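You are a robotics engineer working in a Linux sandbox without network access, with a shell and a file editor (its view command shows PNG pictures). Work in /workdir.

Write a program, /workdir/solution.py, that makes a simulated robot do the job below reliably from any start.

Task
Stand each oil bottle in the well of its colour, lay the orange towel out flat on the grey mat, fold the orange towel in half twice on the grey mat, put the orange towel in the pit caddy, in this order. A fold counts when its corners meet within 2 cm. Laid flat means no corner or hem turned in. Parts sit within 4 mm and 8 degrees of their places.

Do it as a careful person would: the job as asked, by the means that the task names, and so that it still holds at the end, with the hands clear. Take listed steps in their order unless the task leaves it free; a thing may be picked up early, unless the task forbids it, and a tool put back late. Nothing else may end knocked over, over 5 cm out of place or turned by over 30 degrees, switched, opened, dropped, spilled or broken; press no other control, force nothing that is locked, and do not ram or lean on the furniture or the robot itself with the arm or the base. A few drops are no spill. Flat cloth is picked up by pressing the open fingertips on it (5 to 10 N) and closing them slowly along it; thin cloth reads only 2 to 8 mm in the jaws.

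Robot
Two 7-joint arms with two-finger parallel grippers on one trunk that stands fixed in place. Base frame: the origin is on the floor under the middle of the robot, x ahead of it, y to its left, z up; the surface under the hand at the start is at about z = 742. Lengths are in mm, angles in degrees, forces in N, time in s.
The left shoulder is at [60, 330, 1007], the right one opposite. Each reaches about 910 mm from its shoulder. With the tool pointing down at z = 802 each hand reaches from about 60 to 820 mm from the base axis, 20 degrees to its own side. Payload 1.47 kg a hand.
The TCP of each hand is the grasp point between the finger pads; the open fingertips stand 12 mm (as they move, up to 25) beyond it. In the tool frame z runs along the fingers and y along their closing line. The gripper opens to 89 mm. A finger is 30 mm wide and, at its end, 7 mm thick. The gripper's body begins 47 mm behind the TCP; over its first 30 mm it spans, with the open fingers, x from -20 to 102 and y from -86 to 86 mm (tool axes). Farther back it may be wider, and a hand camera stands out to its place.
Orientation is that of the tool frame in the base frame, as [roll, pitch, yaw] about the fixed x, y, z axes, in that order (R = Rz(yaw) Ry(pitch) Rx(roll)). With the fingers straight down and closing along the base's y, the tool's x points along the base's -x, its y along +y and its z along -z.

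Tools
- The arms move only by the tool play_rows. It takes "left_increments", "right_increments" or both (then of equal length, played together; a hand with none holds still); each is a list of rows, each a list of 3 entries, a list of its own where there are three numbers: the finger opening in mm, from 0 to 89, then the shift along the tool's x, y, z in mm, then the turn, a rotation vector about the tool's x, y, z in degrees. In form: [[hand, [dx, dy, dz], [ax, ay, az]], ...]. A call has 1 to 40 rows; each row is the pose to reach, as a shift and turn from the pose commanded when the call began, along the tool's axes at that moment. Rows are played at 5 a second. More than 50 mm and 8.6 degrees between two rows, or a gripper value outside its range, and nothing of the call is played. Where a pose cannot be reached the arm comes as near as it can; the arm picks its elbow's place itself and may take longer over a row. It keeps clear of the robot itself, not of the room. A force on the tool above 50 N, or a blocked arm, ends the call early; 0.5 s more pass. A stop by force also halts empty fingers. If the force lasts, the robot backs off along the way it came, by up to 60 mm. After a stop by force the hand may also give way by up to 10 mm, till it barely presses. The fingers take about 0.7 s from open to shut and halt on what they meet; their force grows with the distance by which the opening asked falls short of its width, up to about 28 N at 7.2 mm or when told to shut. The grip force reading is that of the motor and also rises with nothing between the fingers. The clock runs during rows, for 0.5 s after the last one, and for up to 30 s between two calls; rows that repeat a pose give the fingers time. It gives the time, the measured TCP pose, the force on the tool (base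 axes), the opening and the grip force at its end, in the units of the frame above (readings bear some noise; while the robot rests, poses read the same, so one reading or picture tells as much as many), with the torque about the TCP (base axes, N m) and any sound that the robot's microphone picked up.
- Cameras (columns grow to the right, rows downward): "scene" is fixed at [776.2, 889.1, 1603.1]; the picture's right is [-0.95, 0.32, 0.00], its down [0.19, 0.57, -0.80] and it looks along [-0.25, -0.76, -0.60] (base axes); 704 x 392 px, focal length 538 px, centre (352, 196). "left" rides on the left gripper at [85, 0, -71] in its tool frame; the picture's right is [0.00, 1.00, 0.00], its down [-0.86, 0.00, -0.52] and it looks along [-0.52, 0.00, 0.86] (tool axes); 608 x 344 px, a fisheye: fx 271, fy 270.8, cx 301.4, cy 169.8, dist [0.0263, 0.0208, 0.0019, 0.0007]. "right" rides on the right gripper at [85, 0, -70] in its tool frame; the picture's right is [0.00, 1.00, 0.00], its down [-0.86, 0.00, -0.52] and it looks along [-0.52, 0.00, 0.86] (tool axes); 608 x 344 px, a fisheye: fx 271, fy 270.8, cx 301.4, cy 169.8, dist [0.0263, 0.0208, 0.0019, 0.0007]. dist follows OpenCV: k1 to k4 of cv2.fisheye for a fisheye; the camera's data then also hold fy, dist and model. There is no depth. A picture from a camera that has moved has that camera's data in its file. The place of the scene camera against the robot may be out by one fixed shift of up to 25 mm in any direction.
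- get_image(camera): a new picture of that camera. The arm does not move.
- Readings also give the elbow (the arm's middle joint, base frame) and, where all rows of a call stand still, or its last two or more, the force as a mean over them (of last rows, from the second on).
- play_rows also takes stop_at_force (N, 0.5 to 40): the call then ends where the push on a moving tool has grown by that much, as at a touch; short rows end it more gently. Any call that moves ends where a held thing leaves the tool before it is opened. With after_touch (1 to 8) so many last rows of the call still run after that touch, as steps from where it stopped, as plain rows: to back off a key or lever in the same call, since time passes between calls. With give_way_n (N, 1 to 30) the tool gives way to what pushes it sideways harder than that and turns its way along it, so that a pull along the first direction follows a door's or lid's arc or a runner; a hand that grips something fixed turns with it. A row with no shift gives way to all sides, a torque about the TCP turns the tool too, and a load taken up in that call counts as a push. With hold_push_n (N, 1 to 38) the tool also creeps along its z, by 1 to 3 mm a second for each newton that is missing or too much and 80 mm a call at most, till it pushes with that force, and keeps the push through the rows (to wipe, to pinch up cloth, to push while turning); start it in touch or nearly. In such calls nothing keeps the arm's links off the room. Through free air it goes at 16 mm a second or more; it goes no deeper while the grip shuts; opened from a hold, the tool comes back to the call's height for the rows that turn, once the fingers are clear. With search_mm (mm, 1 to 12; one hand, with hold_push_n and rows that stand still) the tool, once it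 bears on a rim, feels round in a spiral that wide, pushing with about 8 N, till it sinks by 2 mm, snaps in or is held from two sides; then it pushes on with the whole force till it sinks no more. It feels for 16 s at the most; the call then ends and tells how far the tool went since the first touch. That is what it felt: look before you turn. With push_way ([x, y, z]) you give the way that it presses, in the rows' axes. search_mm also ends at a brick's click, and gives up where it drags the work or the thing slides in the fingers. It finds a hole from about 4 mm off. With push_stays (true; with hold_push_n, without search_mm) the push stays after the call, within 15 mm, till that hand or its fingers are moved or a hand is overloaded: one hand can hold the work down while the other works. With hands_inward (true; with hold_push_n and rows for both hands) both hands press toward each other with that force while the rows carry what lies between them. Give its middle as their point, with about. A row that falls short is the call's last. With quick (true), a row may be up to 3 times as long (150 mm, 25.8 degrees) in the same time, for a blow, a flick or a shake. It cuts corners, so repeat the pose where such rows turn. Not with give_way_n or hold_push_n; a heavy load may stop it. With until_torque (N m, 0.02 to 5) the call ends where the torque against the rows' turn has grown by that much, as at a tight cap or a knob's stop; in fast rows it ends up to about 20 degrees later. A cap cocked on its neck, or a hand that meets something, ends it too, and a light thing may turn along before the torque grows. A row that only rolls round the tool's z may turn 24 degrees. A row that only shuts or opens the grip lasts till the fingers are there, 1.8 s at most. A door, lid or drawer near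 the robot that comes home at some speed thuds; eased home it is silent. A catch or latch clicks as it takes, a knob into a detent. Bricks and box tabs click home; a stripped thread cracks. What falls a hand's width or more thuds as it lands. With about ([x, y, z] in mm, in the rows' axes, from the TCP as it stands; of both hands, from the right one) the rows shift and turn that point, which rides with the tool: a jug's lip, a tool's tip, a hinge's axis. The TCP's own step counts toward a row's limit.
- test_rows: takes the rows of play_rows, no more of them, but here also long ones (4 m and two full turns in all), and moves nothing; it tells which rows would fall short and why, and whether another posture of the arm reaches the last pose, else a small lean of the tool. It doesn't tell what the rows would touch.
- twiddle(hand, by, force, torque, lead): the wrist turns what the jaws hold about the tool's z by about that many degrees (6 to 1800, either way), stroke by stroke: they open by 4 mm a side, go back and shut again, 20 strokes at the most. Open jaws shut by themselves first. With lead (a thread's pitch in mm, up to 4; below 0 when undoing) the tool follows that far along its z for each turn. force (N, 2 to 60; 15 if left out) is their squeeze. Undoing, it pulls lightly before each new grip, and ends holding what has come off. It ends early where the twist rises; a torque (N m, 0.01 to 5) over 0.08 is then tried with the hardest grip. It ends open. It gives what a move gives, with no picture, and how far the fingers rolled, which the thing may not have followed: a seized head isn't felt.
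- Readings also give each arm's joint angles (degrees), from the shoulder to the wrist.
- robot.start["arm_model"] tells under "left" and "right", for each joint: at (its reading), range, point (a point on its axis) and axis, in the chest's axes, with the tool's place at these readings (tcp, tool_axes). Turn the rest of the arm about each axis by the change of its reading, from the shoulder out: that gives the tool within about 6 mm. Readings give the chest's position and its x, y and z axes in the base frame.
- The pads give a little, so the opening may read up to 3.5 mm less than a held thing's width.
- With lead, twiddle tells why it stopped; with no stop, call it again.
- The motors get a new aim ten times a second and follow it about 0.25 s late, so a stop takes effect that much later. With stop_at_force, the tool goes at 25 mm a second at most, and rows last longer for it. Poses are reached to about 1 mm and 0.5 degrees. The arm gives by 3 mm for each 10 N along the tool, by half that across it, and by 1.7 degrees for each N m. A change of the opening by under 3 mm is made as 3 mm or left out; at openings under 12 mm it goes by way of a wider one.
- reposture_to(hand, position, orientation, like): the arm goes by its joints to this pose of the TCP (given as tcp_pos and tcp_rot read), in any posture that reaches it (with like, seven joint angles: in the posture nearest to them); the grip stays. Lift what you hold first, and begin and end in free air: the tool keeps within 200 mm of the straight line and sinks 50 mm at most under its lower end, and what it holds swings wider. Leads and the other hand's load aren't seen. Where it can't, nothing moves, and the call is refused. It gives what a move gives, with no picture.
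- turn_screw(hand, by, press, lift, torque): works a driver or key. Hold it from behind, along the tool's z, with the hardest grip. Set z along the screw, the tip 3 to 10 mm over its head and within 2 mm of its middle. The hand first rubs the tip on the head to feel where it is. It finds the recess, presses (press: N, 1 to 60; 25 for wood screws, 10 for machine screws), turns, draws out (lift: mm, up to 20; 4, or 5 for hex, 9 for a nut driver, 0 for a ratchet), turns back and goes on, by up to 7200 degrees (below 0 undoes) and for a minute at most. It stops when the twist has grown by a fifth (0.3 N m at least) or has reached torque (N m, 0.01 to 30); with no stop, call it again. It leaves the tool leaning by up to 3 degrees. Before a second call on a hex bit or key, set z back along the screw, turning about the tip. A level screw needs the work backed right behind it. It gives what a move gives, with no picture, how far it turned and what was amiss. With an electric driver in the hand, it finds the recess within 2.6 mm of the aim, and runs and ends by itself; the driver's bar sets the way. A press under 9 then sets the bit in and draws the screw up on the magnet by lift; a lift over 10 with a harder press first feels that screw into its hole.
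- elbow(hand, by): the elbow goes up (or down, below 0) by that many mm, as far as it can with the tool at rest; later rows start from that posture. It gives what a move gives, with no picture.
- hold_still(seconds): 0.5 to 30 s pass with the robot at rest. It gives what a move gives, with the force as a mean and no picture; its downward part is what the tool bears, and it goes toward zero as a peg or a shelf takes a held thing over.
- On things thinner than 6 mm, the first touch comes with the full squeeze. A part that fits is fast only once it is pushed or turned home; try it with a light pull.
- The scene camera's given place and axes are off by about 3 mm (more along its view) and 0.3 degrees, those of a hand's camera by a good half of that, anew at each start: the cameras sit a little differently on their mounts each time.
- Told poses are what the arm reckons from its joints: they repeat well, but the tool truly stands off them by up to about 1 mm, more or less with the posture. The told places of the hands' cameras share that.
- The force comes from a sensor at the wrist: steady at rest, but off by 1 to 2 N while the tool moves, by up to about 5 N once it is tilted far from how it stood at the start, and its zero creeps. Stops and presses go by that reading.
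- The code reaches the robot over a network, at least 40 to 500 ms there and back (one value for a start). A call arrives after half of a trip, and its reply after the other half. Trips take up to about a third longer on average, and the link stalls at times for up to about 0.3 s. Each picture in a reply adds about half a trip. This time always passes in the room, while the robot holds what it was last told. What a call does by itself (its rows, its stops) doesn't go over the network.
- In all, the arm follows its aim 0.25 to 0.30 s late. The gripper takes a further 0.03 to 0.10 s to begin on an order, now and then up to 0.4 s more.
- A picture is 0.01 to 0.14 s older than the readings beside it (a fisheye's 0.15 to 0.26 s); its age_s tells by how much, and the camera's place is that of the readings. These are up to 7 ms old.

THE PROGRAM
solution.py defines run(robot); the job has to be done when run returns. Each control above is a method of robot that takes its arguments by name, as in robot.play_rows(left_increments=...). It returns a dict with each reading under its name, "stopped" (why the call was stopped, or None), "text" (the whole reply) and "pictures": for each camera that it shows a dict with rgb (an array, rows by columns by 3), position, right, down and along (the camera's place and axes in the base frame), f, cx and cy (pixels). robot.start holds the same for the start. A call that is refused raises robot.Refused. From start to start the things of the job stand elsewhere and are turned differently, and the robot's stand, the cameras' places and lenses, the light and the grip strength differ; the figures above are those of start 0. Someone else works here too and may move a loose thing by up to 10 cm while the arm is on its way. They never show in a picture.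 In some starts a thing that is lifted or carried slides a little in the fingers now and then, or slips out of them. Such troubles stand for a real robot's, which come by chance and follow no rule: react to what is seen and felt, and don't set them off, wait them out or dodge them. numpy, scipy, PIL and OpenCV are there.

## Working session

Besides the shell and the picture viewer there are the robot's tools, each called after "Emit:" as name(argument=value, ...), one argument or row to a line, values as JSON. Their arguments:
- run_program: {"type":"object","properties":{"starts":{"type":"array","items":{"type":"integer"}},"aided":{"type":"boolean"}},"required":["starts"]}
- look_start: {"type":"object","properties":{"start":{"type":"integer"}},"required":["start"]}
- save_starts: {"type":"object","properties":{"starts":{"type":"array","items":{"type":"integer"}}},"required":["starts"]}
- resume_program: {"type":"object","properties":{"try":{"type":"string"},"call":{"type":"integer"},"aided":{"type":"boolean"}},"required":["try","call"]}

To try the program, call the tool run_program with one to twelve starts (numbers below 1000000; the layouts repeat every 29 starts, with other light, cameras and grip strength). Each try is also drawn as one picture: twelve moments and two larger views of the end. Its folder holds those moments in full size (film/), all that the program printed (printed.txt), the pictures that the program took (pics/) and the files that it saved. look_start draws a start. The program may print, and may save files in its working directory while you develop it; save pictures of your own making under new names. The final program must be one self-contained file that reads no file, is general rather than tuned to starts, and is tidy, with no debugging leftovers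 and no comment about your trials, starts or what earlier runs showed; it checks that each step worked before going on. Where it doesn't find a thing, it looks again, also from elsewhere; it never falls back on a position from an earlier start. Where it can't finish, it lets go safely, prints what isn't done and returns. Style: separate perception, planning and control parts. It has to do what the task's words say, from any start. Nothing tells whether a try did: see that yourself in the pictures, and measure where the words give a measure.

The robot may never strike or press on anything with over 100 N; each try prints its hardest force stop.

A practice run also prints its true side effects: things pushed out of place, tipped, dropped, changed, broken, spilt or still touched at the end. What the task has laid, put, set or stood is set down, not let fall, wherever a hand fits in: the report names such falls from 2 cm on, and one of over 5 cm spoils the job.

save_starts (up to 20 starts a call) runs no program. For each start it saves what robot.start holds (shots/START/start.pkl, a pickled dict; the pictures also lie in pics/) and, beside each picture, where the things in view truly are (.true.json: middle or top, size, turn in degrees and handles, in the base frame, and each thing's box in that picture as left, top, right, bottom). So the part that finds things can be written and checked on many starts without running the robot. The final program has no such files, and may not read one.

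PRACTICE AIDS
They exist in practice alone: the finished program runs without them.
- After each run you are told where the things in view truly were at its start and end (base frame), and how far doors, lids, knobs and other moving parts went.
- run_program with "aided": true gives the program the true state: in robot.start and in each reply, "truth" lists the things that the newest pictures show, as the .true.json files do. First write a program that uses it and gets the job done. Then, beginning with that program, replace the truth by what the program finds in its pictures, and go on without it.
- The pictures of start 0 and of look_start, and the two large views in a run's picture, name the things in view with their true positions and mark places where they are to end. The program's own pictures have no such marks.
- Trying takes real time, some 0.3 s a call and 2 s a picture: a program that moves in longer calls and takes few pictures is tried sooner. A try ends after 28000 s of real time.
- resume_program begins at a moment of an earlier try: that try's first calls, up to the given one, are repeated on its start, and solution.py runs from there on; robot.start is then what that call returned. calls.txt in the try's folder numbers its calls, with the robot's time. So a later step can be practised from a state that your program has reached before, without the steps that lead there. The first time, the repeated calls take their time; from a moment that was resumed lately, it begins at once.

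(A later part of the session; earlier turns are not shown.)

```bash
cd /workdir && cat src/e_towel.py; echo ------; cat dev/x3.py; echo ------; cat dev/e67.py; echo -----; cat dev/hook.py; echo -----; cat dev/e56.py
```

```text
class Setback(Exception):
    """A step went wrong, and the towel has to be spread anew."""


class Towel:
    """Spreads the towel on the mat, folds it twice and puts it in the caddy."""

    def __init__(self, arms, bottles):
        self.arms, self.bottles = arms, bottles
        self.mat = None
        self.cloth = None

    @property
    def room(self):
        return Room(self.bottles.caddy, self.mat)

    def find_mat(self):
        self.arms.move({"left": rest_pose("left")})
        for xy in ((560.0, -230.0), (560.0, -80.0), (480.0, -380.0)):
            self.mat = find_mat(self.arms.look("right", view_pose("right", xy, 470.0, 0.0)), xy)
            if self.mat:
                return
        raise GiveUp("the mat was not found")

    def view(self, xy, height, z, turn=0.0):
        hand, other = HANDS if self.mat.side(xy) > 170.0 else HANDS[::-1]
        yaw = heading(self.mat.out) + (turn if hand == "right" else -turn)
        pose = view_pose(hand, xy + (0.0 if turn else 0.09 * height) * way(yaw), height, yaw)
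        self.arms.travel({hand: pose, other: rest_pose(other)}, rest=2)
        return find_towel(self.arms.picture(hand), xy, z)

    def look(self, xy, height=480.0, z=TABLE + 4.0):
        """Finds the whole towel: near xy if it is there, else on the mat or beside it."""
        places = [xy] + [self.mat.place(*p) for p in ((200.0, 0.0), (100.0, 400.0), (150.0, 250.0))]
        for xy in places:
            cloth = self.view(xy, height, z)
            for more, turn in ((40.0, 0.0), (60.0, 90.0)):
                if cloth and not cloth.whole:
                    cloth = self.view(cloth.middle, height + more, z, turn)
            if cloth and cloth.whole:
                self.cloth = cloth
                return cloth
            height = 480.0
        raise GiveUp("the towel was not found")

    def held(self, hand):
        return self.arms.grip[hand] == 0.0 and self.arms.width(hand) > 1.5

    def pinch(self, pinches, force=7.0):
        """Presses the open fingertips on the cloth and shuts them. True if all hands hold it."""
        arms = self.arms
        poses = {hand: pinch.pose for hand, pinch in pinches.items()}
        arms.travel({**{hand: rest_pose(hand) for hand in HANDS}, **approach(pinches)})
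        arms.move({hand: shifted(pose, z=60.0) for hand, pose in poses.items()})
        for hand, pose in poses.items():
            arms.move({hand: shifted(pose, z=-12.0)}, step=5.0, stop_at_force=2.5)
        arms.move({hand: arms.pose(hand) for hand in poses}, least=5, hold_push_n=force)
        shut = {hand: pinch.shut(arms.pose(hand)) for hand, pinch in pinches.items()}
        for _ in range(4):
            if not arms.move(shut, least=9 // max(map(len, shut.values())) + 1, hold_push_n=force):
                arms.grip.update({hand: arms.width(hand) for hand in shut})
                shut = {hand: poses[-1:] for hand, poses in shut.items()}
            elif max(map(arms.width, shut)) > 25.0:
                force = max(force / 2, 3.0)
                shut = {hand: [shifted(arms.pose(hand), z=1.0)._replace(grip=0.0)] for hand in shut}
            else:
                break
        if all(self.held(hand) and arms.width(hand) < 30.0 for hand in pinches):
            return True
        self.let_go(list(pinches))
        return False

    def carry(self, legs, step=20.0):
        """Moves the towel leg by leg, and makes sure after each that it is still held."""
        for leg in legs:
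            for _ in range(3):
                arrived = self.arms.move(leg, step=step)
                if not all(self.held(hand) for hand in leg):
                    raise Setback("the towel slipped")
                if arrived:
                    break

    def let_go(self, hands, opening=56.0):
        self.arms.set_grip(hands, opening, least=3)
        self.arms.move({hand: drawn_in(hand, shifted(self.arms.pose(hand), z=150.0)) for hand in hands}, step=25.0)

    def poses(self):
        return {hand: self.arms.pose(hand) for hand in HANDS}

    def hang(self, slant):
        """Lifts the towel to the mat's front and draws it taut; returns the pair of hands."""
        self.carry(plan_lift(self.mat, self.poses(), slant), step=30.0)
        pair, front = pair_of(self.poses(), slant), middle_of(self.poses())
        if pair.span < 395.0:
            self.arms.move(pair._replace(span=400.0).at(front, CARRY), step=3.0, stop_at_force=2.0)
        if not all(map(self.held, HANDS)):
            raise Setback("the towel slipped")
        return pair._replace(span=max(pair_of(self.poses()).span - 6.0, pair.span), out=heading(self.mat.out))

    def trail(self, pair):
        """Lays the hanging towel away from the robot, so that its free end comes to lie near."""
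        legs = plan_trail(self.room, pair)
        self.carry(legs)
        self.let_go(HANDS)
        return (middle_of(legs[0]) + 2 * middle_of(legs[-1])) / 3

    def draw(self):
        """Lays down whatever one hand still holds, drawn out long."""
        holding = sorted(filter(self.held, HANDS), key=self.arms.width)[:1]
        free = [hand for hand in HANDS if hand not in holding]
        self.arms.set_grip(free, 56.0, least=3)
        self.arms.move({hand: drawn_in(hand, shifted(self.arms.pose(hand), z=60.0)) for hand in free})
        self.arms.travel({hand: rest_pose(hand) for hand in free})
        for hand in holding:
            with suppress(Setback):
                self.carry(plan_draw(self.mat, hand, self.arms.pose(hand)), step=25.0)
            self.let_go([hand])
        return self.mat.place(110.0, 20.0)

    def lay(self, pair, length, width):
        """Lays the towel that hangs by a hem flat, toward the robot."""
        legs, middle = plan_lay(self.room, pair, length, width)
        self.carry(legs[:1], step=30.0)
        self.arms.wait(1.0)
        self.carry(legs[1:])
        self.smooth_out(pair, legs[-1])
        return middle

    def smooth_out(self, pair, poses):
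        """Opens the hands on the hem that they have laid, each toward its own corner."""
        wider = pair._replace(span=pair.span + 36.0).at(middle_of(poses), fingertip(poses["left"])[2])
        self.arms.move({hand: pose._replace(grip=44.0) for hand, pose in wider.items()}, least=6)
        self.let_go(HANDS, 44.0)

    def put_down(self, hem, lengthwise, beyond):
        """Lifts what both hands have pinched and lays it down in the way that suits the hold."""
        pair = self.hang(0.0 if hem else TRAIL_SLANT)
        if pair.span < 140.0:
            return self.draw(), pair
        if hem and pair.span < 240.0:
            return self.lay(pair, TOWEL_LENGTH, TOWEL_WIDTH), pair
        if beyond and (215.0 if lengthwise else WIDE_HOLD) < pair.span < DIAGONAL_HOLD:
            return self.lay(pair._replace(slant=10.0), TOWEL_WIDTH, TOWEL_LENGTH), pair
        return self.trail(pair), pair

    def fetch(self):
        """Takes the towel out of the tray and draws it out on the mat."""
        pinches = plan_fetch(self.bottles.caddy, self.cloth)
        if self.pinch(pinches, 5.0):
            pose = pinches["left"].pose
            self.arms.move({"left": within_reach("left", pose_at(pose.pos, TABLE + 460.0, pose.yaw, 0.0))}, step=25.0)
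            return self.draw()
        return self.cloth.middle

    def spread(self, xy):
        """Lifts the towel by its tips and lays it down again, till it lies flat and ready for folding."""
        inset, last, best, stale, hem = 18.0, None, 0.0, 0, None
        for _ in range(ROUNDS):
            cloth = self.look(xy)
            dbg('SPREAD', DBG.n, round(cloth.spread, 2))
            if cloth.is_flat() and lies_ready(self.room, cloth):
                return
            if self.bottles.caddy.distance(cloth.middle) < 0.0:
                xy = self.fetch()
                continue
            best, stale = (cloth.spread, 0) if cloth.spread > best + 0.05 else (best, stale + 1)
            hem = None if hem and cloth.spread < 0.8 else plan_hem(self.room, cloth)
            pinches = hem or stale < 5 and plan_tips(self.room, cloth, inset, last and last._replace(stale=stale))
            if not pinches:
                pinches, best = plan_tip(self.room, cloth, inset), 0.0
            if not self.pinch(pinches):
                xy, inset = cloth.middle, min(inset + 8.0, 42.0)
                continue
            inset = 18.0
            try:
                if len(pinches) == 1:
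                    xy, last = self.draw(), None
                    continue
                left, right = (fingertip(pose)[:2] for pose in self.poses().values())
                xy, pair = self.put_down(hem, cloth.lengthwise(left, right) > 0.7,
                                         left_of(right - left) @ (cloth.middle - left) > 0.0)
                last = Hold(np.array([fingertip(pose)[:2] for pose in self.poses().values()]), pair.span, 0)
            except Setback:
                dbg('SLIP')
                xy, last = self.draw(), None
        raise GiveUp("the towel could not be laid flat")

    def take(self, pinches, force):
        if not self.pinch(pinches, force):
            raise Setback("the pinch missed the towel")

    def fold_across(self):
        """Lifts the towel by the middles of its long hems and lays it down doubled."""
        self.take(plan_halving(self.room, self.cloth), 7.0)
        up, down = plan_doubling(self.room, self.poses())
        self.carry(up)
        self.arms.wait(1.0)
        self.carry(down, step=15.0)
        self.let_go(HANDS, 30.0)
        self.look(middle_of(down[-1]) + TOWEL_LENGTH / 4 * self.mat.out, 330.0, TABLE + 6.0)

    def fold_along(self):
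        """Turns the right edge of the doubled towel over onto the left one."""
        box = self.cloth.box(self.mat.out)
        near, far = self.cloth.corners(box)[1:3]
        out = unit(far - near)
        pinch, legs = plan_turnover(far + MARGIN * left_of(out), out)
        self.take({"right": pinch}, 12.0)
        P['w2'] = self.arms.width('right')
        self.carry(legs, step=12.0)
        self.arms.move({"right": plan_release(self.arms.pose("right"), 30.0)}, step=8.0, least=5)
        self.arms.shift(["right"], z=120.0)
        self.look(box.place(0.0, box.width / 4), 260.0, TABLE + 12.0)

    def stow(self):
        """Takes the packet by its four corners and lays it in the tray."""
        arms, caddy = self.arms, self.bottles.caddy
        corner, out = self.cloth.stack(self.mat.out)
        pinch = corner_pinch(self.room, corner, out)
        turn = wrap(pinch.pose.yaw - heading(pinch.inward))
        self.take({"left": pinch}, 12.0)
        P['w3'] = self.arms.width('left')
        self.carry(plan_raising(corner, out, turn), step=15.0)
        legs = plan_lowering(caddy, turn)
        self.carry(legs[:1])
        arms.wait(1.0)
        self.carry(legs[1:], step=12.0)
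        aside = 13.0 * way(heading(caddy.inward) + 45.0)
        arms.move({"left": shifted(arms.pose("left"), aside)._replace(grip=38.0)}, least=6, rest=2)
        arms.shift(["left"], z=50.0, step=12.0)
        arms.move({"left": drawn_in("left", shifted(arms.pose("left"), z=100.0))})
------
ROUNDS=30; INSET=np.array([6.,8.])
P=dict(lean1=60.,bite2=30.,end2=267.,scoop2=6.,skew2=0.,bite3=48.,scoop3=16.,lean3=0.)
def cs(): return np.array(true('orange towel')['own_corners'],float)
def iv(v): return '(%s)'%','.join('%d'%round(x) for x in v)
def size(T,out=None):
    box=T.cloth.box(T.mat.out if out is None else out); return f'[{DBG.n}] {box.depth:.0f}x{box.width:.0f}'
def setup(robot,caddy,mat):
    A=Arms(robot); B=Bottles(A); T=Towel(A,B); T.mat=Mat(np.array(mat,float),way(0.))
    inward=way(caddy[2]+90.); row=-left_of(inward)
    B.caddy=Caddy(np.array(caddy[:2])-WELLS_TO_MIDDLE*inward,row,1,('green','yellow','red','blue','purple'))
    return A,B,T
def offs(ids,out):
    c=cs()[ids]; return (c[:,:2]-c[0,:2])@np.array([out,left_of(out)]).T
def stack(ids,out=way(0.)):
    c=cs()[ids]; e=offs(ids,out); dbg('IDS',DBG.n,ids)
    return ' '.join(n+iv(v) for n,v in zip('BCD',e[1:]))+f" max {max(norm((a-b)[:2]) for a,b in combinations(c,2)):.0f}"
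def order():
    c=cs(); o=sorted(range(4),key=lambda i:c[i,0]); a,d=sorted(o[:2],key=lambda i:-c[i,1]); b,cc=sorted(o[2:],key=lambda i:-c[i,1]); return [a,b,cc,d]
def order2():
    c=cs(); o=sorted(range(4),key=lambda i:-c[i,1]); a,b=sorted(o[:2],key=lambda i:c[i,2]); d,cc=sorted(o[2:],key=lambda i:c[i,2]); return [a,b,cc,d]
------
def run(robot):
    A,B,T=setup(robot,(631,3,-166),(465,-255))
    T.look(T.mat.place(150,40),330.,TABLE+6); ids=order2()
    T.fold_along(); print(P['w2'],size(T),stack(ids))
    corner,out=T.cloth.stack(T.mat.out)
    A.travel({'right':rest_pose('right')}); A.look('left',view_pose('left',corner,170.))
    T.stow(); cad=B.caddy
    T.cloth=find_towel(A.look('left',view_pose('left',cad.tray,280.)),cad.tray,TABLE+14)
    print(P['w3'],size(T,cad.inward),stack(ids,cad.inward),'A at',iv(np.array([cad.inward,left_of(cad.inward)])@(cs()[ids[0],:2]-cad.tray)),'z',iv(cs()[ids,2]-742))
    corner,out=T.cloth.stack(cad.inward); A.look('left',view_pose('left',corner,190.))
-----


# ---- development hook (not part of the final program)
import pickle as _pk
class DBG: n=0; truth={}; log=open('log.txt','w')
def dbg(*a): print(*a,file=DBG.log,flush=True)
def true(name,top=False): return DBG.truth.get((name,top))
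def r1(v): return np.round(np.asarray(v,float),1).tolist()
class _Robot:
    def __init__(s,r):
        s._r=r; s.start=r.start; s.Refused=r.Refused
        DBG.truth.update({(t['name'],'top' in t):t for t in r.start.get('truth') or []})
    def get_image(s,**k):
        x=s._r.get_image(**k); s.t=x.get('truth') or []
        DBG.truth.update({(t['name'],'top' in t):t for t in s.t}); return x
    def __getattr__(s,n):
        f=getattr(s._r,n)
        def g(**k):
            x=f(**k); hs=[h for h in HANDS if h+'_increments' in k or k.get('hand')==h]
            o={a:b for a,b in k.items() if 'increments' not in a and a not in('position','orientation','like','hand')}
            dbg(f"   . {x['time']} {n[:4]}",*[f"{h[0]}{len(k.get(h+'_increments',[]))} {r1(x[h+'_tcp_pos'])} F{x[h+'_force']} w{x[h+'_gripper_width']}/{x[h+'_grasp_force']} q{np.round(x[h+'_joint angles']).astype(int).tolist()} e{np.int32(x[h+'_elbow']).tolist()}" for h in hs],o or '',(x['stopped'] or '').replace('the commanded pose','')[:150],('|'+x['text'][-400:] if 'search_mm' in k else ''),*[l for l in x['text'].splitlines() if 'sound' in l or 'thud' in l or 'short' in l])
            return x
        return g
_pic=Arms.picture
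def _picture(self,hand):
    p=_pic(self,hand); DBG.n+=1
    _pk.dump({'pic':p,'truth':self.robot.t,'tool':tuple(self.pose(hand)),'hand':hand,'width':self.width(hand)},open(f'v_{DBG.n:02d}_{hand}.pkl','wb'))
    t=[t for t in self.robot.t if t['name']=='orange towel']
    dbg(f'pic {DBG.n} {hand}',*([np.int32(t[0]['own_corners']).tolist(),t[0]['lies_open']] if t else []))
    return p
Arms.picture=_picture
_play=Arms.play
def _p(self,rows,**o):
    ok=_play(self,rows,**o)
    for h,q in rows[-1].items():
        e=self.pose(h).pos-q.pos; a=np.degrees((self.turn(h).inv()*rotation(q)).magnitude())
        if ok and not o and (norm(e)>8 or a>3): dbg('   !! off',h,r1(e),round(a,1),'stretch',round(stretch(h,q)),'roll',round(roll(h,q)))
    return ok
Arms.play=_p
_run=run
def run(robot): _run(_Robot(robot))
-----
ROUNDS=20; BIAS=1.; SKEW=-2.1; TURNOVER=238.; INSET=np.array([6.,8.]); REPEAT=2
def cs(): return np.array(true('orange towel')['own_corners'],float)
def iv(v): return '(%s)'%','.join('%d'%round(x) for x in v)
def size(T,out=None):
    box=T.cloth.box(T.mat.out if out is None else out); return f'[{DBG.n}] {box.depth:.0f}x{box.width:.0f}'
def run(robot):
    A=Arms(robot)
    A.unwind('right',rest_pose('right')); A.unwind('left',rest_pose('left'))
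    B=Bottles(A); B.stand_all(); print()
    T=Towel(A,B); T.find_mat(); xy=T.mat.place(100.,400.)
    import io,contextlib
    for k in range(REPEAT):
        buf=io.StringIO()
        with contextlib.redirect_stdout(buf): ok=T.spread(xy)
        dbg('SPREAD',buf.getvalue()); print('n%d'%buf.getvalue().count('['),end=' ')
        if not ok: print('not flat'); return
        c=cs(); o=sorted(range(4),key=lambda i:c[i,0]); a,d=sorted(o[:2],key=lambda i:-c[i,1]); b,cc=sorted(o[2:],key=lambda i:-c[i,1]); ids=[a,b,cc,d]
        def stack(out):
            c=cs()[ids]; e=(c[:,:2]-c[0,:2])@np.array([out,left_of(out)]).T; dbg('IDS',DBG.n,ids)
            return ' '.join(n+iv(v) for n,v in zip('BCD',e[1:]))+f" max {max(norm((a-b)[:2]) for a,b in combinations(c,2)):.0f}"
        try:
            T.look(T.fold_across(),330.,TABLE+6); c=cs()[ids][:,:2]; dbg('IDS',DBG.n,ids)
            print(size(T),'BA',iv(c[1]-c[0]),'CD',iv(c[2]-c[3]),end=' ')
            xy=T.fold_along(); B.survey(); T.look(xy,260.,TABLE+12); print(size(T),stack(T.mat.out),end=' | ')
            if T.cloth.box(T.mat.out).width>170: xy=T.cloth.middle; print(); continue
            T.stow(); cad=B.caddy
            T.cloth=find_towel(A.look('left',view_pose('left',cad.tray,280.)),cad.tray,TABLE+14)
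            print(size(T,cad.inward),stack(cad.inward),'A at',iv(np.array([cad.inward,left_of(cad.inward)])@(cs()[a,:2]-cad.tray)),'z',iv(cs()[ids,2]-742))
            if k==REPEAT-1: break
            p=min((pinch_at('left',cad.tray+[50,20]@np.array([cad.inward,left_of(cad.inward)]),heading(cad.inward)+t,36.) for t in (0,90,180,270)),key=lambda p:abs(roll('left',p.pose)))
            T.pinch({'left':p},4.); A.move({'left':within_reach('left',pose_at(cad.tray,1200.,p.pose.yaw,0.))},step=25.)
            xy=T.draw()
        except Slipped: print('slip'); xy=T.draw()
```

Emit:
resume_program(
  try="056_start1",
  call=175,
  aided=true,
)

```text
start 1: the program ran to its end; ended at 426 s after 55 calls; force stops 0; side effects: none; picture: runs/067_start1/film.png
truly, at the start (base frame, mm): pit caddy middle [631.0, 4.0, 761.0], turned -166.0 degrees; green capped oil middle [564.0, 41.0, 793.0], turned -166.0 degrees; yellow capped oil middle [673.0, 68.0, 792.0], turned -166.0 degrees; red capped oil middle [603.0, -1.0, 793.0], turned -166.0 degrees; blue capped oil middle [618.0, 55.0, 792.0], turned -166.0 degrees; purple capped oil middle [658.0, 13.0, 793.0], turned -166.0 degrees; orange towel middle [323.0, 154.0, 762.0], its own corners [[334.0, 143.0, 743.0], [412.0, 199.0, 751.0], [356.0, 238.0, 776.0], [361.0, 19.0, 743.0]], 25% lying open; grey mat top [465.0, -255.0, 741.0], turned 90.0 degrees; pit caddy top [636.0, -16.0, 745.0], turned 14.0 degrees; red tape gun middle [624.0, 302.0, 769.0], turned 10.0 degrees; brown spares carton right bottom flap middle [499.0, 465.0, 744.0], turned to -0.0 degrees (shut 90.0, open 0.0); brown spares carton back bottom flap middle [495.0, 495.0, 751.0], turned to 0.0 degrees (shut 90.0, open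 0.0); brown spares carton right wall middle [582.0, 465.0, 744.0], turned to 2.0 degrees (shut 90.0, open 0.0); brown spares carton back wall middle [582.0, 495.0, 751.0], turned to 178.0 degrees (shut 90.0, open 0.0)
truly, at the end (base frame, mm): pit caddy middle [631.0, 3.0, 761.0], turned -166.0 degrees; green capped oil middle [673.0, 132.0, 792.0], turned -157.0 degrees; yellow capped oil middle [638.0, 123.0, 792.0], turned -167.0 degrees; red capped oil middle [604.0, 115.0, 792.0], turned -175.0 degrees; blue capped oil middle [570.0, 107.0, 792.0], turned -166.0 degrees; purple capped oil middle [536.0, 98.0, 792.0], turned -166.0 degrees; orange towel middle [623.0, -23.0, 764.0], its own corners [[487.0, -69.0, 745.0], [710.0, -93.0, 750.0], [719.0, -110.0, 753.0], [729.0, -96.0, 775.0]], 35% lying open; grey mat top [465.0, -255.0, 741.0], turned 90.0 degrees; pit caddy top [636.0, -16.0, 746.0], turned 14.0 degrees; folded club t-shirt middle [345.0, -605.0, 771.0], turned -89.0 degrees; folded club t-shirt middle [355.0, -601.0, 750.0], turned -91.0 degrees; red tape gun middle [624.0, 302.0, 769.0], turned 10.0 degrees; teal club t-shirt middle [636.0, -600.0, 766.0], its own corners (two of the hem, then the upper outer ends) [[644.0, -583.0, 741.0], [586.0, -617.0, 741.0], [549.0, -639.0, 745.0], [709.0, -534.0, 741.0]], the middle of its top edge [521.0, -601.0, 741.0], 24% lying open
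truly, parts that move: brown spares carton right bottom flap turns from 90 (shut) to 0 (open) degrees: -0 at the start, -0 to -0 on the way, -0 at the end; brown spares carton back bottom flap turns from 90 (shut) to 0 (open) degrees: 0 at the start, 0 to 0 on the way, 0 at the end; brown spares carton right wall turns from 90 (shut) to 0 (open) degrees: 2 at the start, 2 to 2 on the way, 2 at the end; brown spares carton back wall turns from 90 (shut) to 0 (open) degrees: 178 at the start, 178 to 178 on the way, 178 at the end; brown spares carton back top flap turns from 90 (shut) to 0 (open) degrees: 0 at the start, 0 to 0 on the way, 0 at the end; brown spares carton front bottom flap turns from 90 (shut) to 0 (open) degrees: 0 at the start, 0 to 0 on the way, 0 at the end; brown spares carton left bottom flap turns from 90 (shut) to 0 (open) degrees: 0 at the start, 0 to 0 on the way, 0 at the end; brown spares carton left wall turns from 90 (shut) to 0 (open) degrees: 2 at the start, 2 to 2 on the way, 2 at the end
12.4 [3] 197x229 B(11,2) C(5,17) D(27,-185) max 203
7.6 [5] 194x221 B(19,5) C(8,18) D(-77,-211) max 244 A at (92,53) z (8,11,33,3)
```

```bash
cd /workdir && cat runs/067_start1/log.txt | cut -c1-220 | head -50; cat dev/raw.py; ls runs/067_start1/pics | head -50
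```

```text
   . 332.4 play l3 [519.1, 399.7, 1080.0] F[-0.3, -0.1, 0.4] w88.8/0.0 q[8, -3, -16, 101, 0, 82, -8] e[98, 339, 1302] r3 [383.7, -201.7, 985.1] F[0.1, 0.6, -0.2] w88.3/0.1 q[40, -32, -12, 145, -18, 60, 38] e[-19, -413, 1
   . 333.2 repo r0 [383.7, -201.7, 985.3] F[0.2, 0.4, -0.4] w88.3/0.0 q[40, -32, -12, 145, -18, 60, 38] e[-19, -412, 1281]   
   . 334.4 repo l0 [519.3, 399.7, 1080.0] F[-0.2, -0.3, 0.4] w88.8/0.1 q[8, -3, -16, 101, 0, 82, -8] e[98, 339, 1302]   
pic 1 right [[443, -348, 745], [443, -93, 745], [454, -91, 749], [455, -348, 749]] 0.51
   . 336.0 play l3 [520.0, 399.1, 1079.6] F[-0.3, 0.0, 0.5] w88.8/0.1 q[8, -3, -16, 102, -1, 81, -8] e[97, 339, 1301] r3 [386.2, -203.3, 1025.8] F[-0.1, 0.3, -0.3] w88.3/0.0 q[40, -34, -12, 139, -16, 66, 36] e[-24, -415,
   . 337.1 repo r0 [385.9, -203.0, 1025.5] F[-0.2, 0.1, -0.1] w88.3/0.1 q[26, -33, 0, 140, -9, 64, 29] e[-43, -379, 1282]   
   . 338.3 repo l0 [520.0, 399.1, 1079.7] F[0.0, -0.2, 0.5] w88.8/0.2 q[8, -3, -16, 102, -1, 81, -8] e[97, 339, 1301]   
pic 2 right [[443, -348, 745], [443, -93, 745], [454, -91, 749], [455, -348, 749]] 0.51
   . 340.0 play l4 [519.8, 400.1, 1079.7] F[-0.3, 0.0, 0.6] w88.8/0.1 q[8, -3, -16, 102, -1, 81, -8] e[97, 339, 1301] r4 [357.1, -341.1, 915.3] F[-0.3, 0.0, 0.1] w38.9/0.1 q[20, -34, -29, 154, -4, 58, -2] e[-50, -396, 12
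   . 341.1 repo l0 [519.9, 399.9, 1079.7] F[-0.1, -0.1, 0.4] w88.8/0.1 q[8, -3, -16, 102, -1, 81, -8] e[97, 339, 1301]   
   . 342.2 play r2 [356.8, -340.4, 827.1] F[-0.1, 0.0, 0.0] w38.9/0.1 q[24, -21, -35, 161, 0, 38, -9] e[13, -383, 1296]   
   . 345.5 play r15 [357.8, -342.2, 770.4] F[-0.3, -0.8, 1.7] w39.1/0.5 q[34, -7, -42, 163, 17, 25, -23] e[81, -357, 1302] {'stop_at_force': 2.5} stopped in row 14 (right hand): the force on the tool changed by as much a
   . 347.1 play r5 [358.0, -342.2, 769.9] F[-4.2, -3.0, 10.7] w39.6/1.4 q[34, -7, -42, 162, 16, 25, -22] e[83, -357, 1303] {'hold_push_n': 12.0}  
   . 350.3 play r10 [358.8, -328.1, 769.2] F[-0.6, -2.4, 7.7] w12.4/25.4 q[38, -5, -45, 161, 31, 28, -35] e[90, -354, 1302] {'hold_push_n': 12.0}  
   . 351.9 play r5 [356.3, -306.9, 786.2] F[0.1, -0.1, -0.3] w12.8/26.2 q[24, -9, -17, 162, -25, 31, 30] e[68, -343, 1304]   
   . 353.8 play r6 [357.7, -290.5, 799.8] F[0.3, 0.2, -0.5] w12.8/26.8 q[33, 7, 0, 146, -42, 63, 65] e[133, -283, 1292]   
   . 355.1 play r3 [357.7, -263.3, 805.1] F[0.5, -0.1, -0.6] w12.8/26.5 q[40, 22, 3, 133, -42, 81, 72] e[179, -229, 1260]   
   . 356.5 play r4 [358.4, -224.2, 812.0] F[0.2, -0.1, -0.6] w12.8/27.5 q[42, 24, 5, 127, -38, 85, 72] e[182, -214, 1253]   
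   . 358.3 play r6 [359.1, -157.3, 809.9] F[0.3, -0.1, -0.6] w12.8/26.8 q[45, 28, 7, 118, -34, 88, 72] e[187, -195, 1240]   
   . 359.8 play r4 [359.2, -111.2, 802.6] F[0.3, -0.2, -0.4] w12.8/27.3 q[44, 27, 9, 116, -30, 82, 71] e[184, -199, 1244]   
   . 360.8 play r2 [360.3, -92.5, 792.9] F[0.1, -0.3, -0.4] w12.8/27.1 q[43, 26, 10, 117, -29, 76, 71] e[181, -203, 1248]   
   . 363.6 play r11 [360.0, -59.2, 812.3] F[0.7, 0.0, -0.8] w30.0/0.1 q[45, 28, 11, 110, -27, 81, 71] e[182, -194, 1242]   
   . 364.9 play r3 [359.5, -59.0, 932.2] F[0.3, 0.2, -0.5] w30.0/0.0 q[45, 17, 12, 104, -24, 96, 64] e[148, -226, 1272]   
   . 367.3 play l9 [519.9, 399.9, 1079.7] F[0.0, -0.3, 0.4] w88.8/0.1 q[8, -3, -16, 102, -1, 81, -8] e[97, 339, 1301] r9 [351.2, -140.2, 912.9] F[0.1, 0.0, -0.2] w88.8/0.0 q[37, -26, 2, 154, -16, 45, 49] e[-6, -378, 1292
   . 368.4 repo l0 [519.9, 400.0, 1079.7] F[-0.1, -0.3, 0.5] w88.8/0.0 q[8, -3, -16, 102, -1, 81, -8] e[97, 339, 1301]   
pic 3 right [[472, -280, 750], [445, -95, 744], [456, -93, 749], [450, -78, 759]] 0.36
IDS 3 [1, 2, 3, 0]
   . 371.0 play r8 [400.7, -450.4, 1081.5] F[0.2, -0.1, -0.1] w88.8/0.0 q[28, -30, -36, 120, -17, 85, -3] e[-21, -407, 1283]   
   . 372.7 repo r0 [401.0, -450.6, 1081.3] F[0.0, 0.0, -0.2] w88.8/0.1 q[-19, -23, -1, 120, 0, 82, -20] e[0, -310, 1298]   
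   . 376.1 play l14 [414.1, -43.5, 815.5] F[-0.5, -0.2, 0.0] w88.8/0.0 q[38, 14, 8, 137, -7, 9, 5] e[151, 251, 1278]   
pic 4 left [[472, -280, 750], [445, -95, 744], [456, -93, 749], [450, -78, 759]] 0.36
   . 377.7 play l4 [441.5, -92.1, 916.1] F[-0.1, -0.5, 0.1] w56.9/0.2 q[29, 22, 16, 100, 9, 59, -1] e[188, 243, 1260] r4 [400.5, -450.0, 1080.2] F[0.2, -0.2, -0.4] w88.8/0.1 q[-19, -23, -1, 121, 0, 82, -20] e[-3, -309, 1
   . 379.5 play l2 [443.5, -93.3, 826.7] F[-0.2, -0.1, 0.6] w56.9/0.0 q[31, 29, 14, 104, 10, 48, -5] e[214, 222, 1237]   
   . 382.9 play l15 [442.7, -91.8, 770.9] F[-0.3, -0.4, 1.0] w56.9/0.1 q[31, 35, 14, 105, 10, 41, -6] e[232, 210, 1218] {'stop_at_force': 2.5} stopped in row 14 (left hand): the force on the tool changed by as much as wa
   . 384.5 play l5 [445.2, -91.7, 767.9] F[0.8, 4.4, 9.7] w58.3/3.9 q[32, 35, 13, 105, 9, 41, -5] e[232, 208, 1215] {'hold_push_n': 12.0}  
   . 387.1 play l10 [433.7, -106.5, 768.3] F[1.8, 2.0, 9.1] w7.6/12.0 q[20, 40, 24, 103, 23, 43, -20] e[264, 235, 1201] {'hold_push_n': 12.0}  
   . 388.7 play l5 [414.7, -116.2, 833.4] F[-0.4, -0.2, -0.1] w6.8/9.6 q[20, 31, 25, 104, 23, 49, -14] e[233, 242, 1232]   
   . 391.6 play l7 [379.6, -148.1, 910.6] F[-0.2, -0.2, 0.1] w6.8/9.1 q[33, 22, 21, 100, 7, 56, 8] e[181, 228, 1259]   
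   . 394.3 play l10 [316.4, -198.8, 1027.7] F[-0.2, 0.0, -0.1] w6.5/8.9 q[48, 24, 21, 78, -8, 80, 28] e[153, 196, 1255]   
   . 396.2 play l6 [317.6, -199.6, 1111.6] F[-0.4, 0.0, -0.2] w6.5/8.1 q[52, 28, 21, 56, -10, 97, 28] e[158, 176, 1242]   
   . 400.3 play l17 [575.7, 20.9, 1112.6] F[-0.1, -0.4, -0.1] w6.5/8.4 q[17, 28, 23, 57, -11, 93, -85] e[226, 257, 1241]   
   . 401.9 hold {'seconds': 1.0}  
   . 404.1 play l8 [568.0, 27.0, 1021.9] F[-0.1, -0.2, 0.1] w6.5/8.2 q[14, 25, 23, 77, -10, 80, -85] e[217, 271, 1253]   
   . 405.5 play l4 [565.8, 31.7, 983.7] F[-0.3, 0.0, 0.0] w6.5/8.7 q[12, 24, 23, 85, -10, 73, -85] e[214, 275, 1254]   
   . 407.2 play l5 [587.3, 10.2, 944.3] F[-0.3, -0.1, 0.3] w6.5/8.3 q[15, 32, 22, 79, -12, 71, -83] e[243, 258, 1230]   
   . 409.0 play l6 [617.9, -15.7, 885.3] F[-0.1, -0.3, 0.4] w6.5/8.3 q[19, 43, 20, 71, -15, 68, -82] e[278, 237, 1187]   
   . 410.8 play l6 [651.2, -43.1, 832.2] F[-0.2, -0.3, 0.8] w6.5/8.2 q[22, 56, 19, 58, -17, 67, -82] e[304, 212, 1130]   
   . 412.4 play l5 [674.4, -65.1, 793.6] F[-0.6, 0.1, 0.3] w6.5/8.3 q[22, 59, 18, 60, -18, 53, -80] e[310, 208, 1113]   
   . 413.5 play l2 [689.3, -78.1, 784.1] F[-0.5, 0.6, 3.5] w6.5/8.9 q[23, 62, 18, 57, -19, 50, -80] e[312, 203, 1097]   
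   . 415.7 play l8 [700.2, -84.2, 784.4] F[-2.1, 1.1, 5.2] w37.6/0.0 q[25, 67, 18, 49, -19, 53, -81] e[316, 193, 1077]   
import sys,glob,pickle; sys.path.insert(0,'/workdir/dev')
from show import *
# raw.py COLS RUN_start a b [x0 x1 y0 y1]
box=list(map(int,sys.argv[5:9])) or [0,608,0,344]
ims=[]
for n in range(int(sys.argv[3]),int(sys.argv[4])+1):
    f=glob.glob(f'/workdir/runs/{sys.argv[2]}/v_{n:02d}_*')
    if f:
        im=pickle.load(open(f[0],'rb'))['pic']['rgb'][box[2]:box[3],box[0]:box[1],::-1].copy(); cv2.putText(im,str(n),(3,14),0,0.5,(0,255,255),1); ims.append(im)
mont(ims,int(sys.argv[1]),'/workdir/pics/m.png',1)
214_right.json
214_right.png
218_right.json
218_right.png
222_right.json
222_right.png
241_right.json
241_right.png
246_left.json
246_left.png
271_left.json
271_left.png
273_left.json
273_left.png
```

View /workdir/runs/067_start1/film.png

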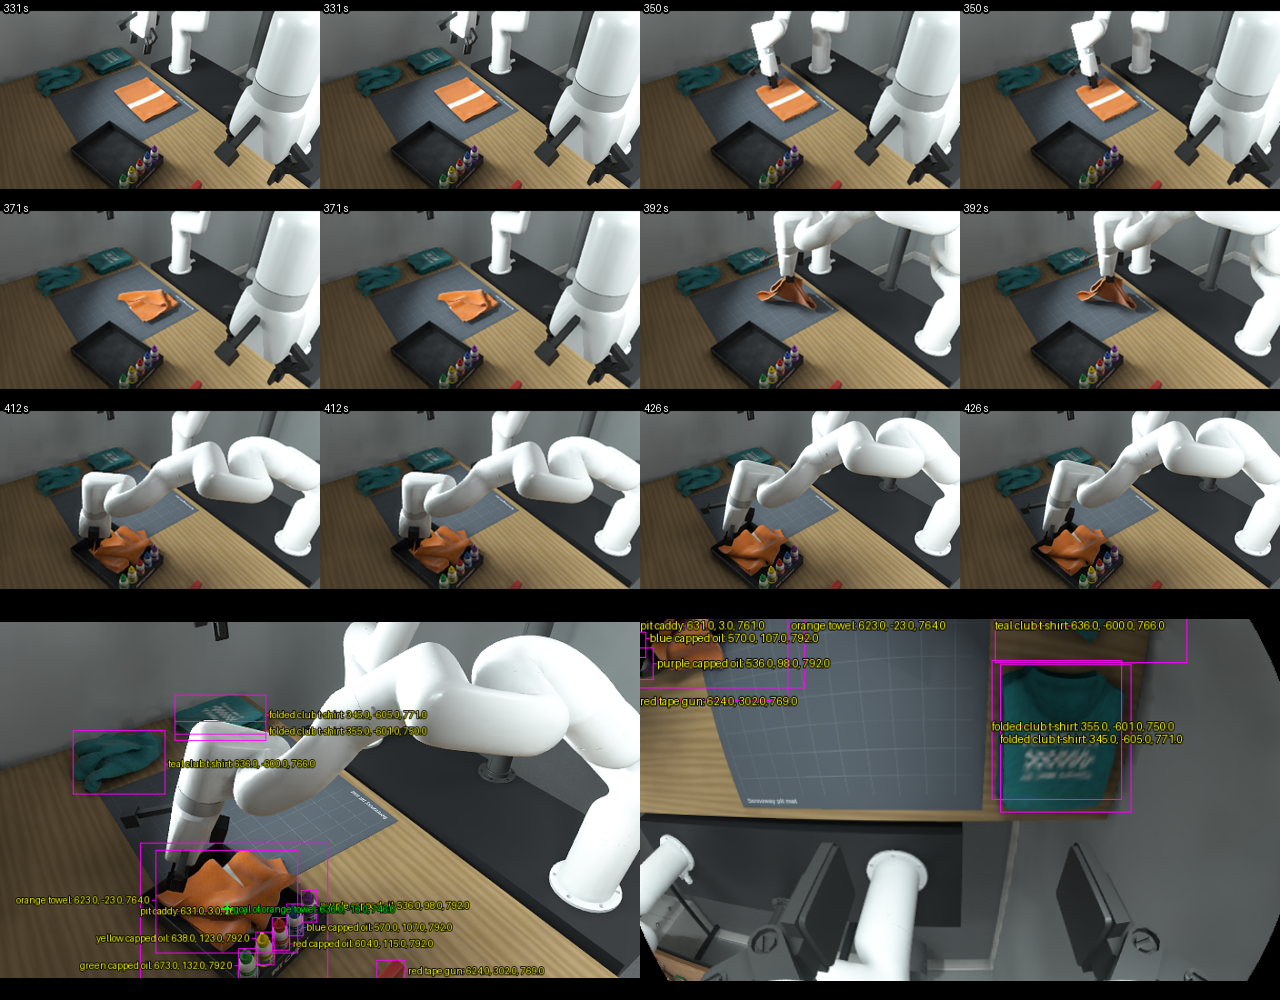

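```bash
cd /workdir && python3 dev/raw.py 2 067_start1 1 4; cat dev/e66.py; grep -n "w1[0-9]\.\|pic " runs/066_start1/log.txt | cut -c1-140 | head -40
```

```text
def order2():
    c=cs(); o=sorted(range(4),key=lambda i:-c[i,1]); a,b=sorted(o[:2],key=lambda i:c[i,2]); d,cc=sorted(o[2:],key=lambda i:c[i,2]); return [a,b,cc,d]
BITE=30.; BACK=100.
ARC=((4,22,-10),(8,40,-45),(30,52,-62),(70,58,-62),(130,56,-62),(185,50,-58),(2*(124-BITE),34,-45))
def run(robot):
    A,B,T=setup(robot,(631,3,-166),(465,-255))
    T.look(T.mat.place(150,40),330.,TABLE+6); ids=order2()
    box=T.cloth.box(T.mat.out); near,far=T.cloth.corners(box)[1:3]; out=unit(far-near); over=left_of(out)
    start=far+MARGIN*over-BACK*out
    pinch=edge_pinch(start,over,BITE,12.,0.01,-90.)
    T.pinch({'right':pinch},12.); print('w',A.width('right'))
    def snap():
        A.wait(0.5); A.picture('right'); c=cs()[ids]; print(iv(fingertip(A.pose('right'))-[*c[0,:2],742]),'C',iv(c[2]-[*c[0,:2],742]),'D',iv(c[3]-[*c[0,:2],742]))
    snap()
    for a,z,s in ARC:
        T.carry([{'right':by_fingertip(pose_at(start+(BITE+a)*over,TABLE+z,pinch.pose.yaw,0.,s*over))}],step=12.); snap()
    p=A.pose('right'); R=rotation(p); axis=R.apply([0,0,1.]); up=R.apply([0,1.,0]); up*=np.sign(up[2])
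    A.move({'right':p._replace(pos=p.pos+9*up,grip=28.)},least=5); snap()
    p=A.pose('right'); A.move({'right':p._replace(pos=p.pos+[0,45,12])},step=8.); snap()
    A.shift(['right'],(0,20),60.)
    T.look(box.place(0,60),260.,TABLE+12); print(size(T),stack(ids))
4:pic 1 right [[443, -348, 745], [443, -93, 745], [454, -91, 749], [455, -348, 749]] 0.51
8:pic 2 right [[443, -348, 745], [443, -93, 745], [454, -91, 749], [455, -348, 749]] 0.51
14:   . 349.8 play r9 [360.6, -326.1, 771.2] F[0.7, -2.5, 11.3] w12.8/27.8 q[34, -7, -39, 163, 20, 24, -22] e[82, -355, 1302] {'hold_push_n'
16:pic 3 right [[440, -347, 755], [444, -94, 746], [454, -93, 750], [450, -350, 760]] 0.49
17:   . 352.5 play r4 [353.7, -306.3, 785.2] F[0.2, 0.2, 0.1] w12.8/27.9 q[23, -9, -16, 162, -24, 32, 30] e[67, -342, 1303]   
19:pic 4 right [[429, -347, 752], [444, -95, 746], [455, -93, 750], [439, -347, 769]] 0.48
20:   . 355.5 play r6 [358.4, -290.7, 799.6] F[0.3, 0.2, -1.0] w13.2/28.1 q[32, 7, 0, 146, -42, 63, 65] e[135, -283, 1291]   
22:pic 5 right [[440, -339, 774], [445, -95, 745], [455, -94, 749], [445, -338, 788]] 0.47
23:   . 358.0 play r3 [357.5, -263.3, 805.5] F[0.2, 0.2, -0.5] w13.2/27.7 q[39, 22, 3, 133, -42, 82, 72] e[180, -228, 1260]   
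25:pic 6 right [[440, -313, 802], [445, -95, 745], [455, -94, 750], [447, -304, 814]] 0.43
26:   . 360.6 play r4 [358.4, -224.6, 811.8] F[0.3, 0.3, -0.9] w13.2/27.6 q[41, 24, 5, 127, -38, 85, 72] e[182, -217, 1253]   
28:pic 7 right [[434, -224, 780], [444, -95, 745], [455, -94, 750], [441, -201, 785]] 0.37
29:   . 363.8 play r6 [359.9, -164.1, 809.5] F[0.5, 0.1, -0.9] w13.2/27.9 q[45, 31, 7, 116, -35, 91, 73] e[192, -188, 1232]   
31:pic 8 right [[436, -168, 775], [444, -95, 745], [455, -94, 750], [447, -152, 779]] 0.31
32:   . 366.7 play r5 [359.8, -109.6, 805.8] F[0.5, 0.2, -0.9] w13.2/28.2 q[47, 35, 9, 107, -32, 93, 73] e[197, -171, 1217]   
34:pic 9 right [[438, -113, 775], [444, -95, 746], [455, -94, 750], [449, -98, 780]] 0.26
35:   . 369.1 play r3 [360.4, -110.2, 793.2] F[0.3, 0.5, -0.5] w13.2/28.2 q[42, 26, 10, 118, -30, 78, 71] e[183, -205, 1246]   
37:pic 10 right [[439, -112, 765], [445, -95, 746], [455, -94, 750], [447, -94, 767]] 0.27
40:pic 11 right [[439, -114, 770], [444, -95, 746], [455, -94, 750], [448, -93, 761]] 0.27
43:pic 12 right [[444, -114, 763], [445, -95, 745], [456, -94, 749], [450, -93, 759]] 0.27
47:pic 13 right [[444, -114, 763], [445, -95, 745], [456, -94, 749], [450, -93, 759]] 0.27
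```

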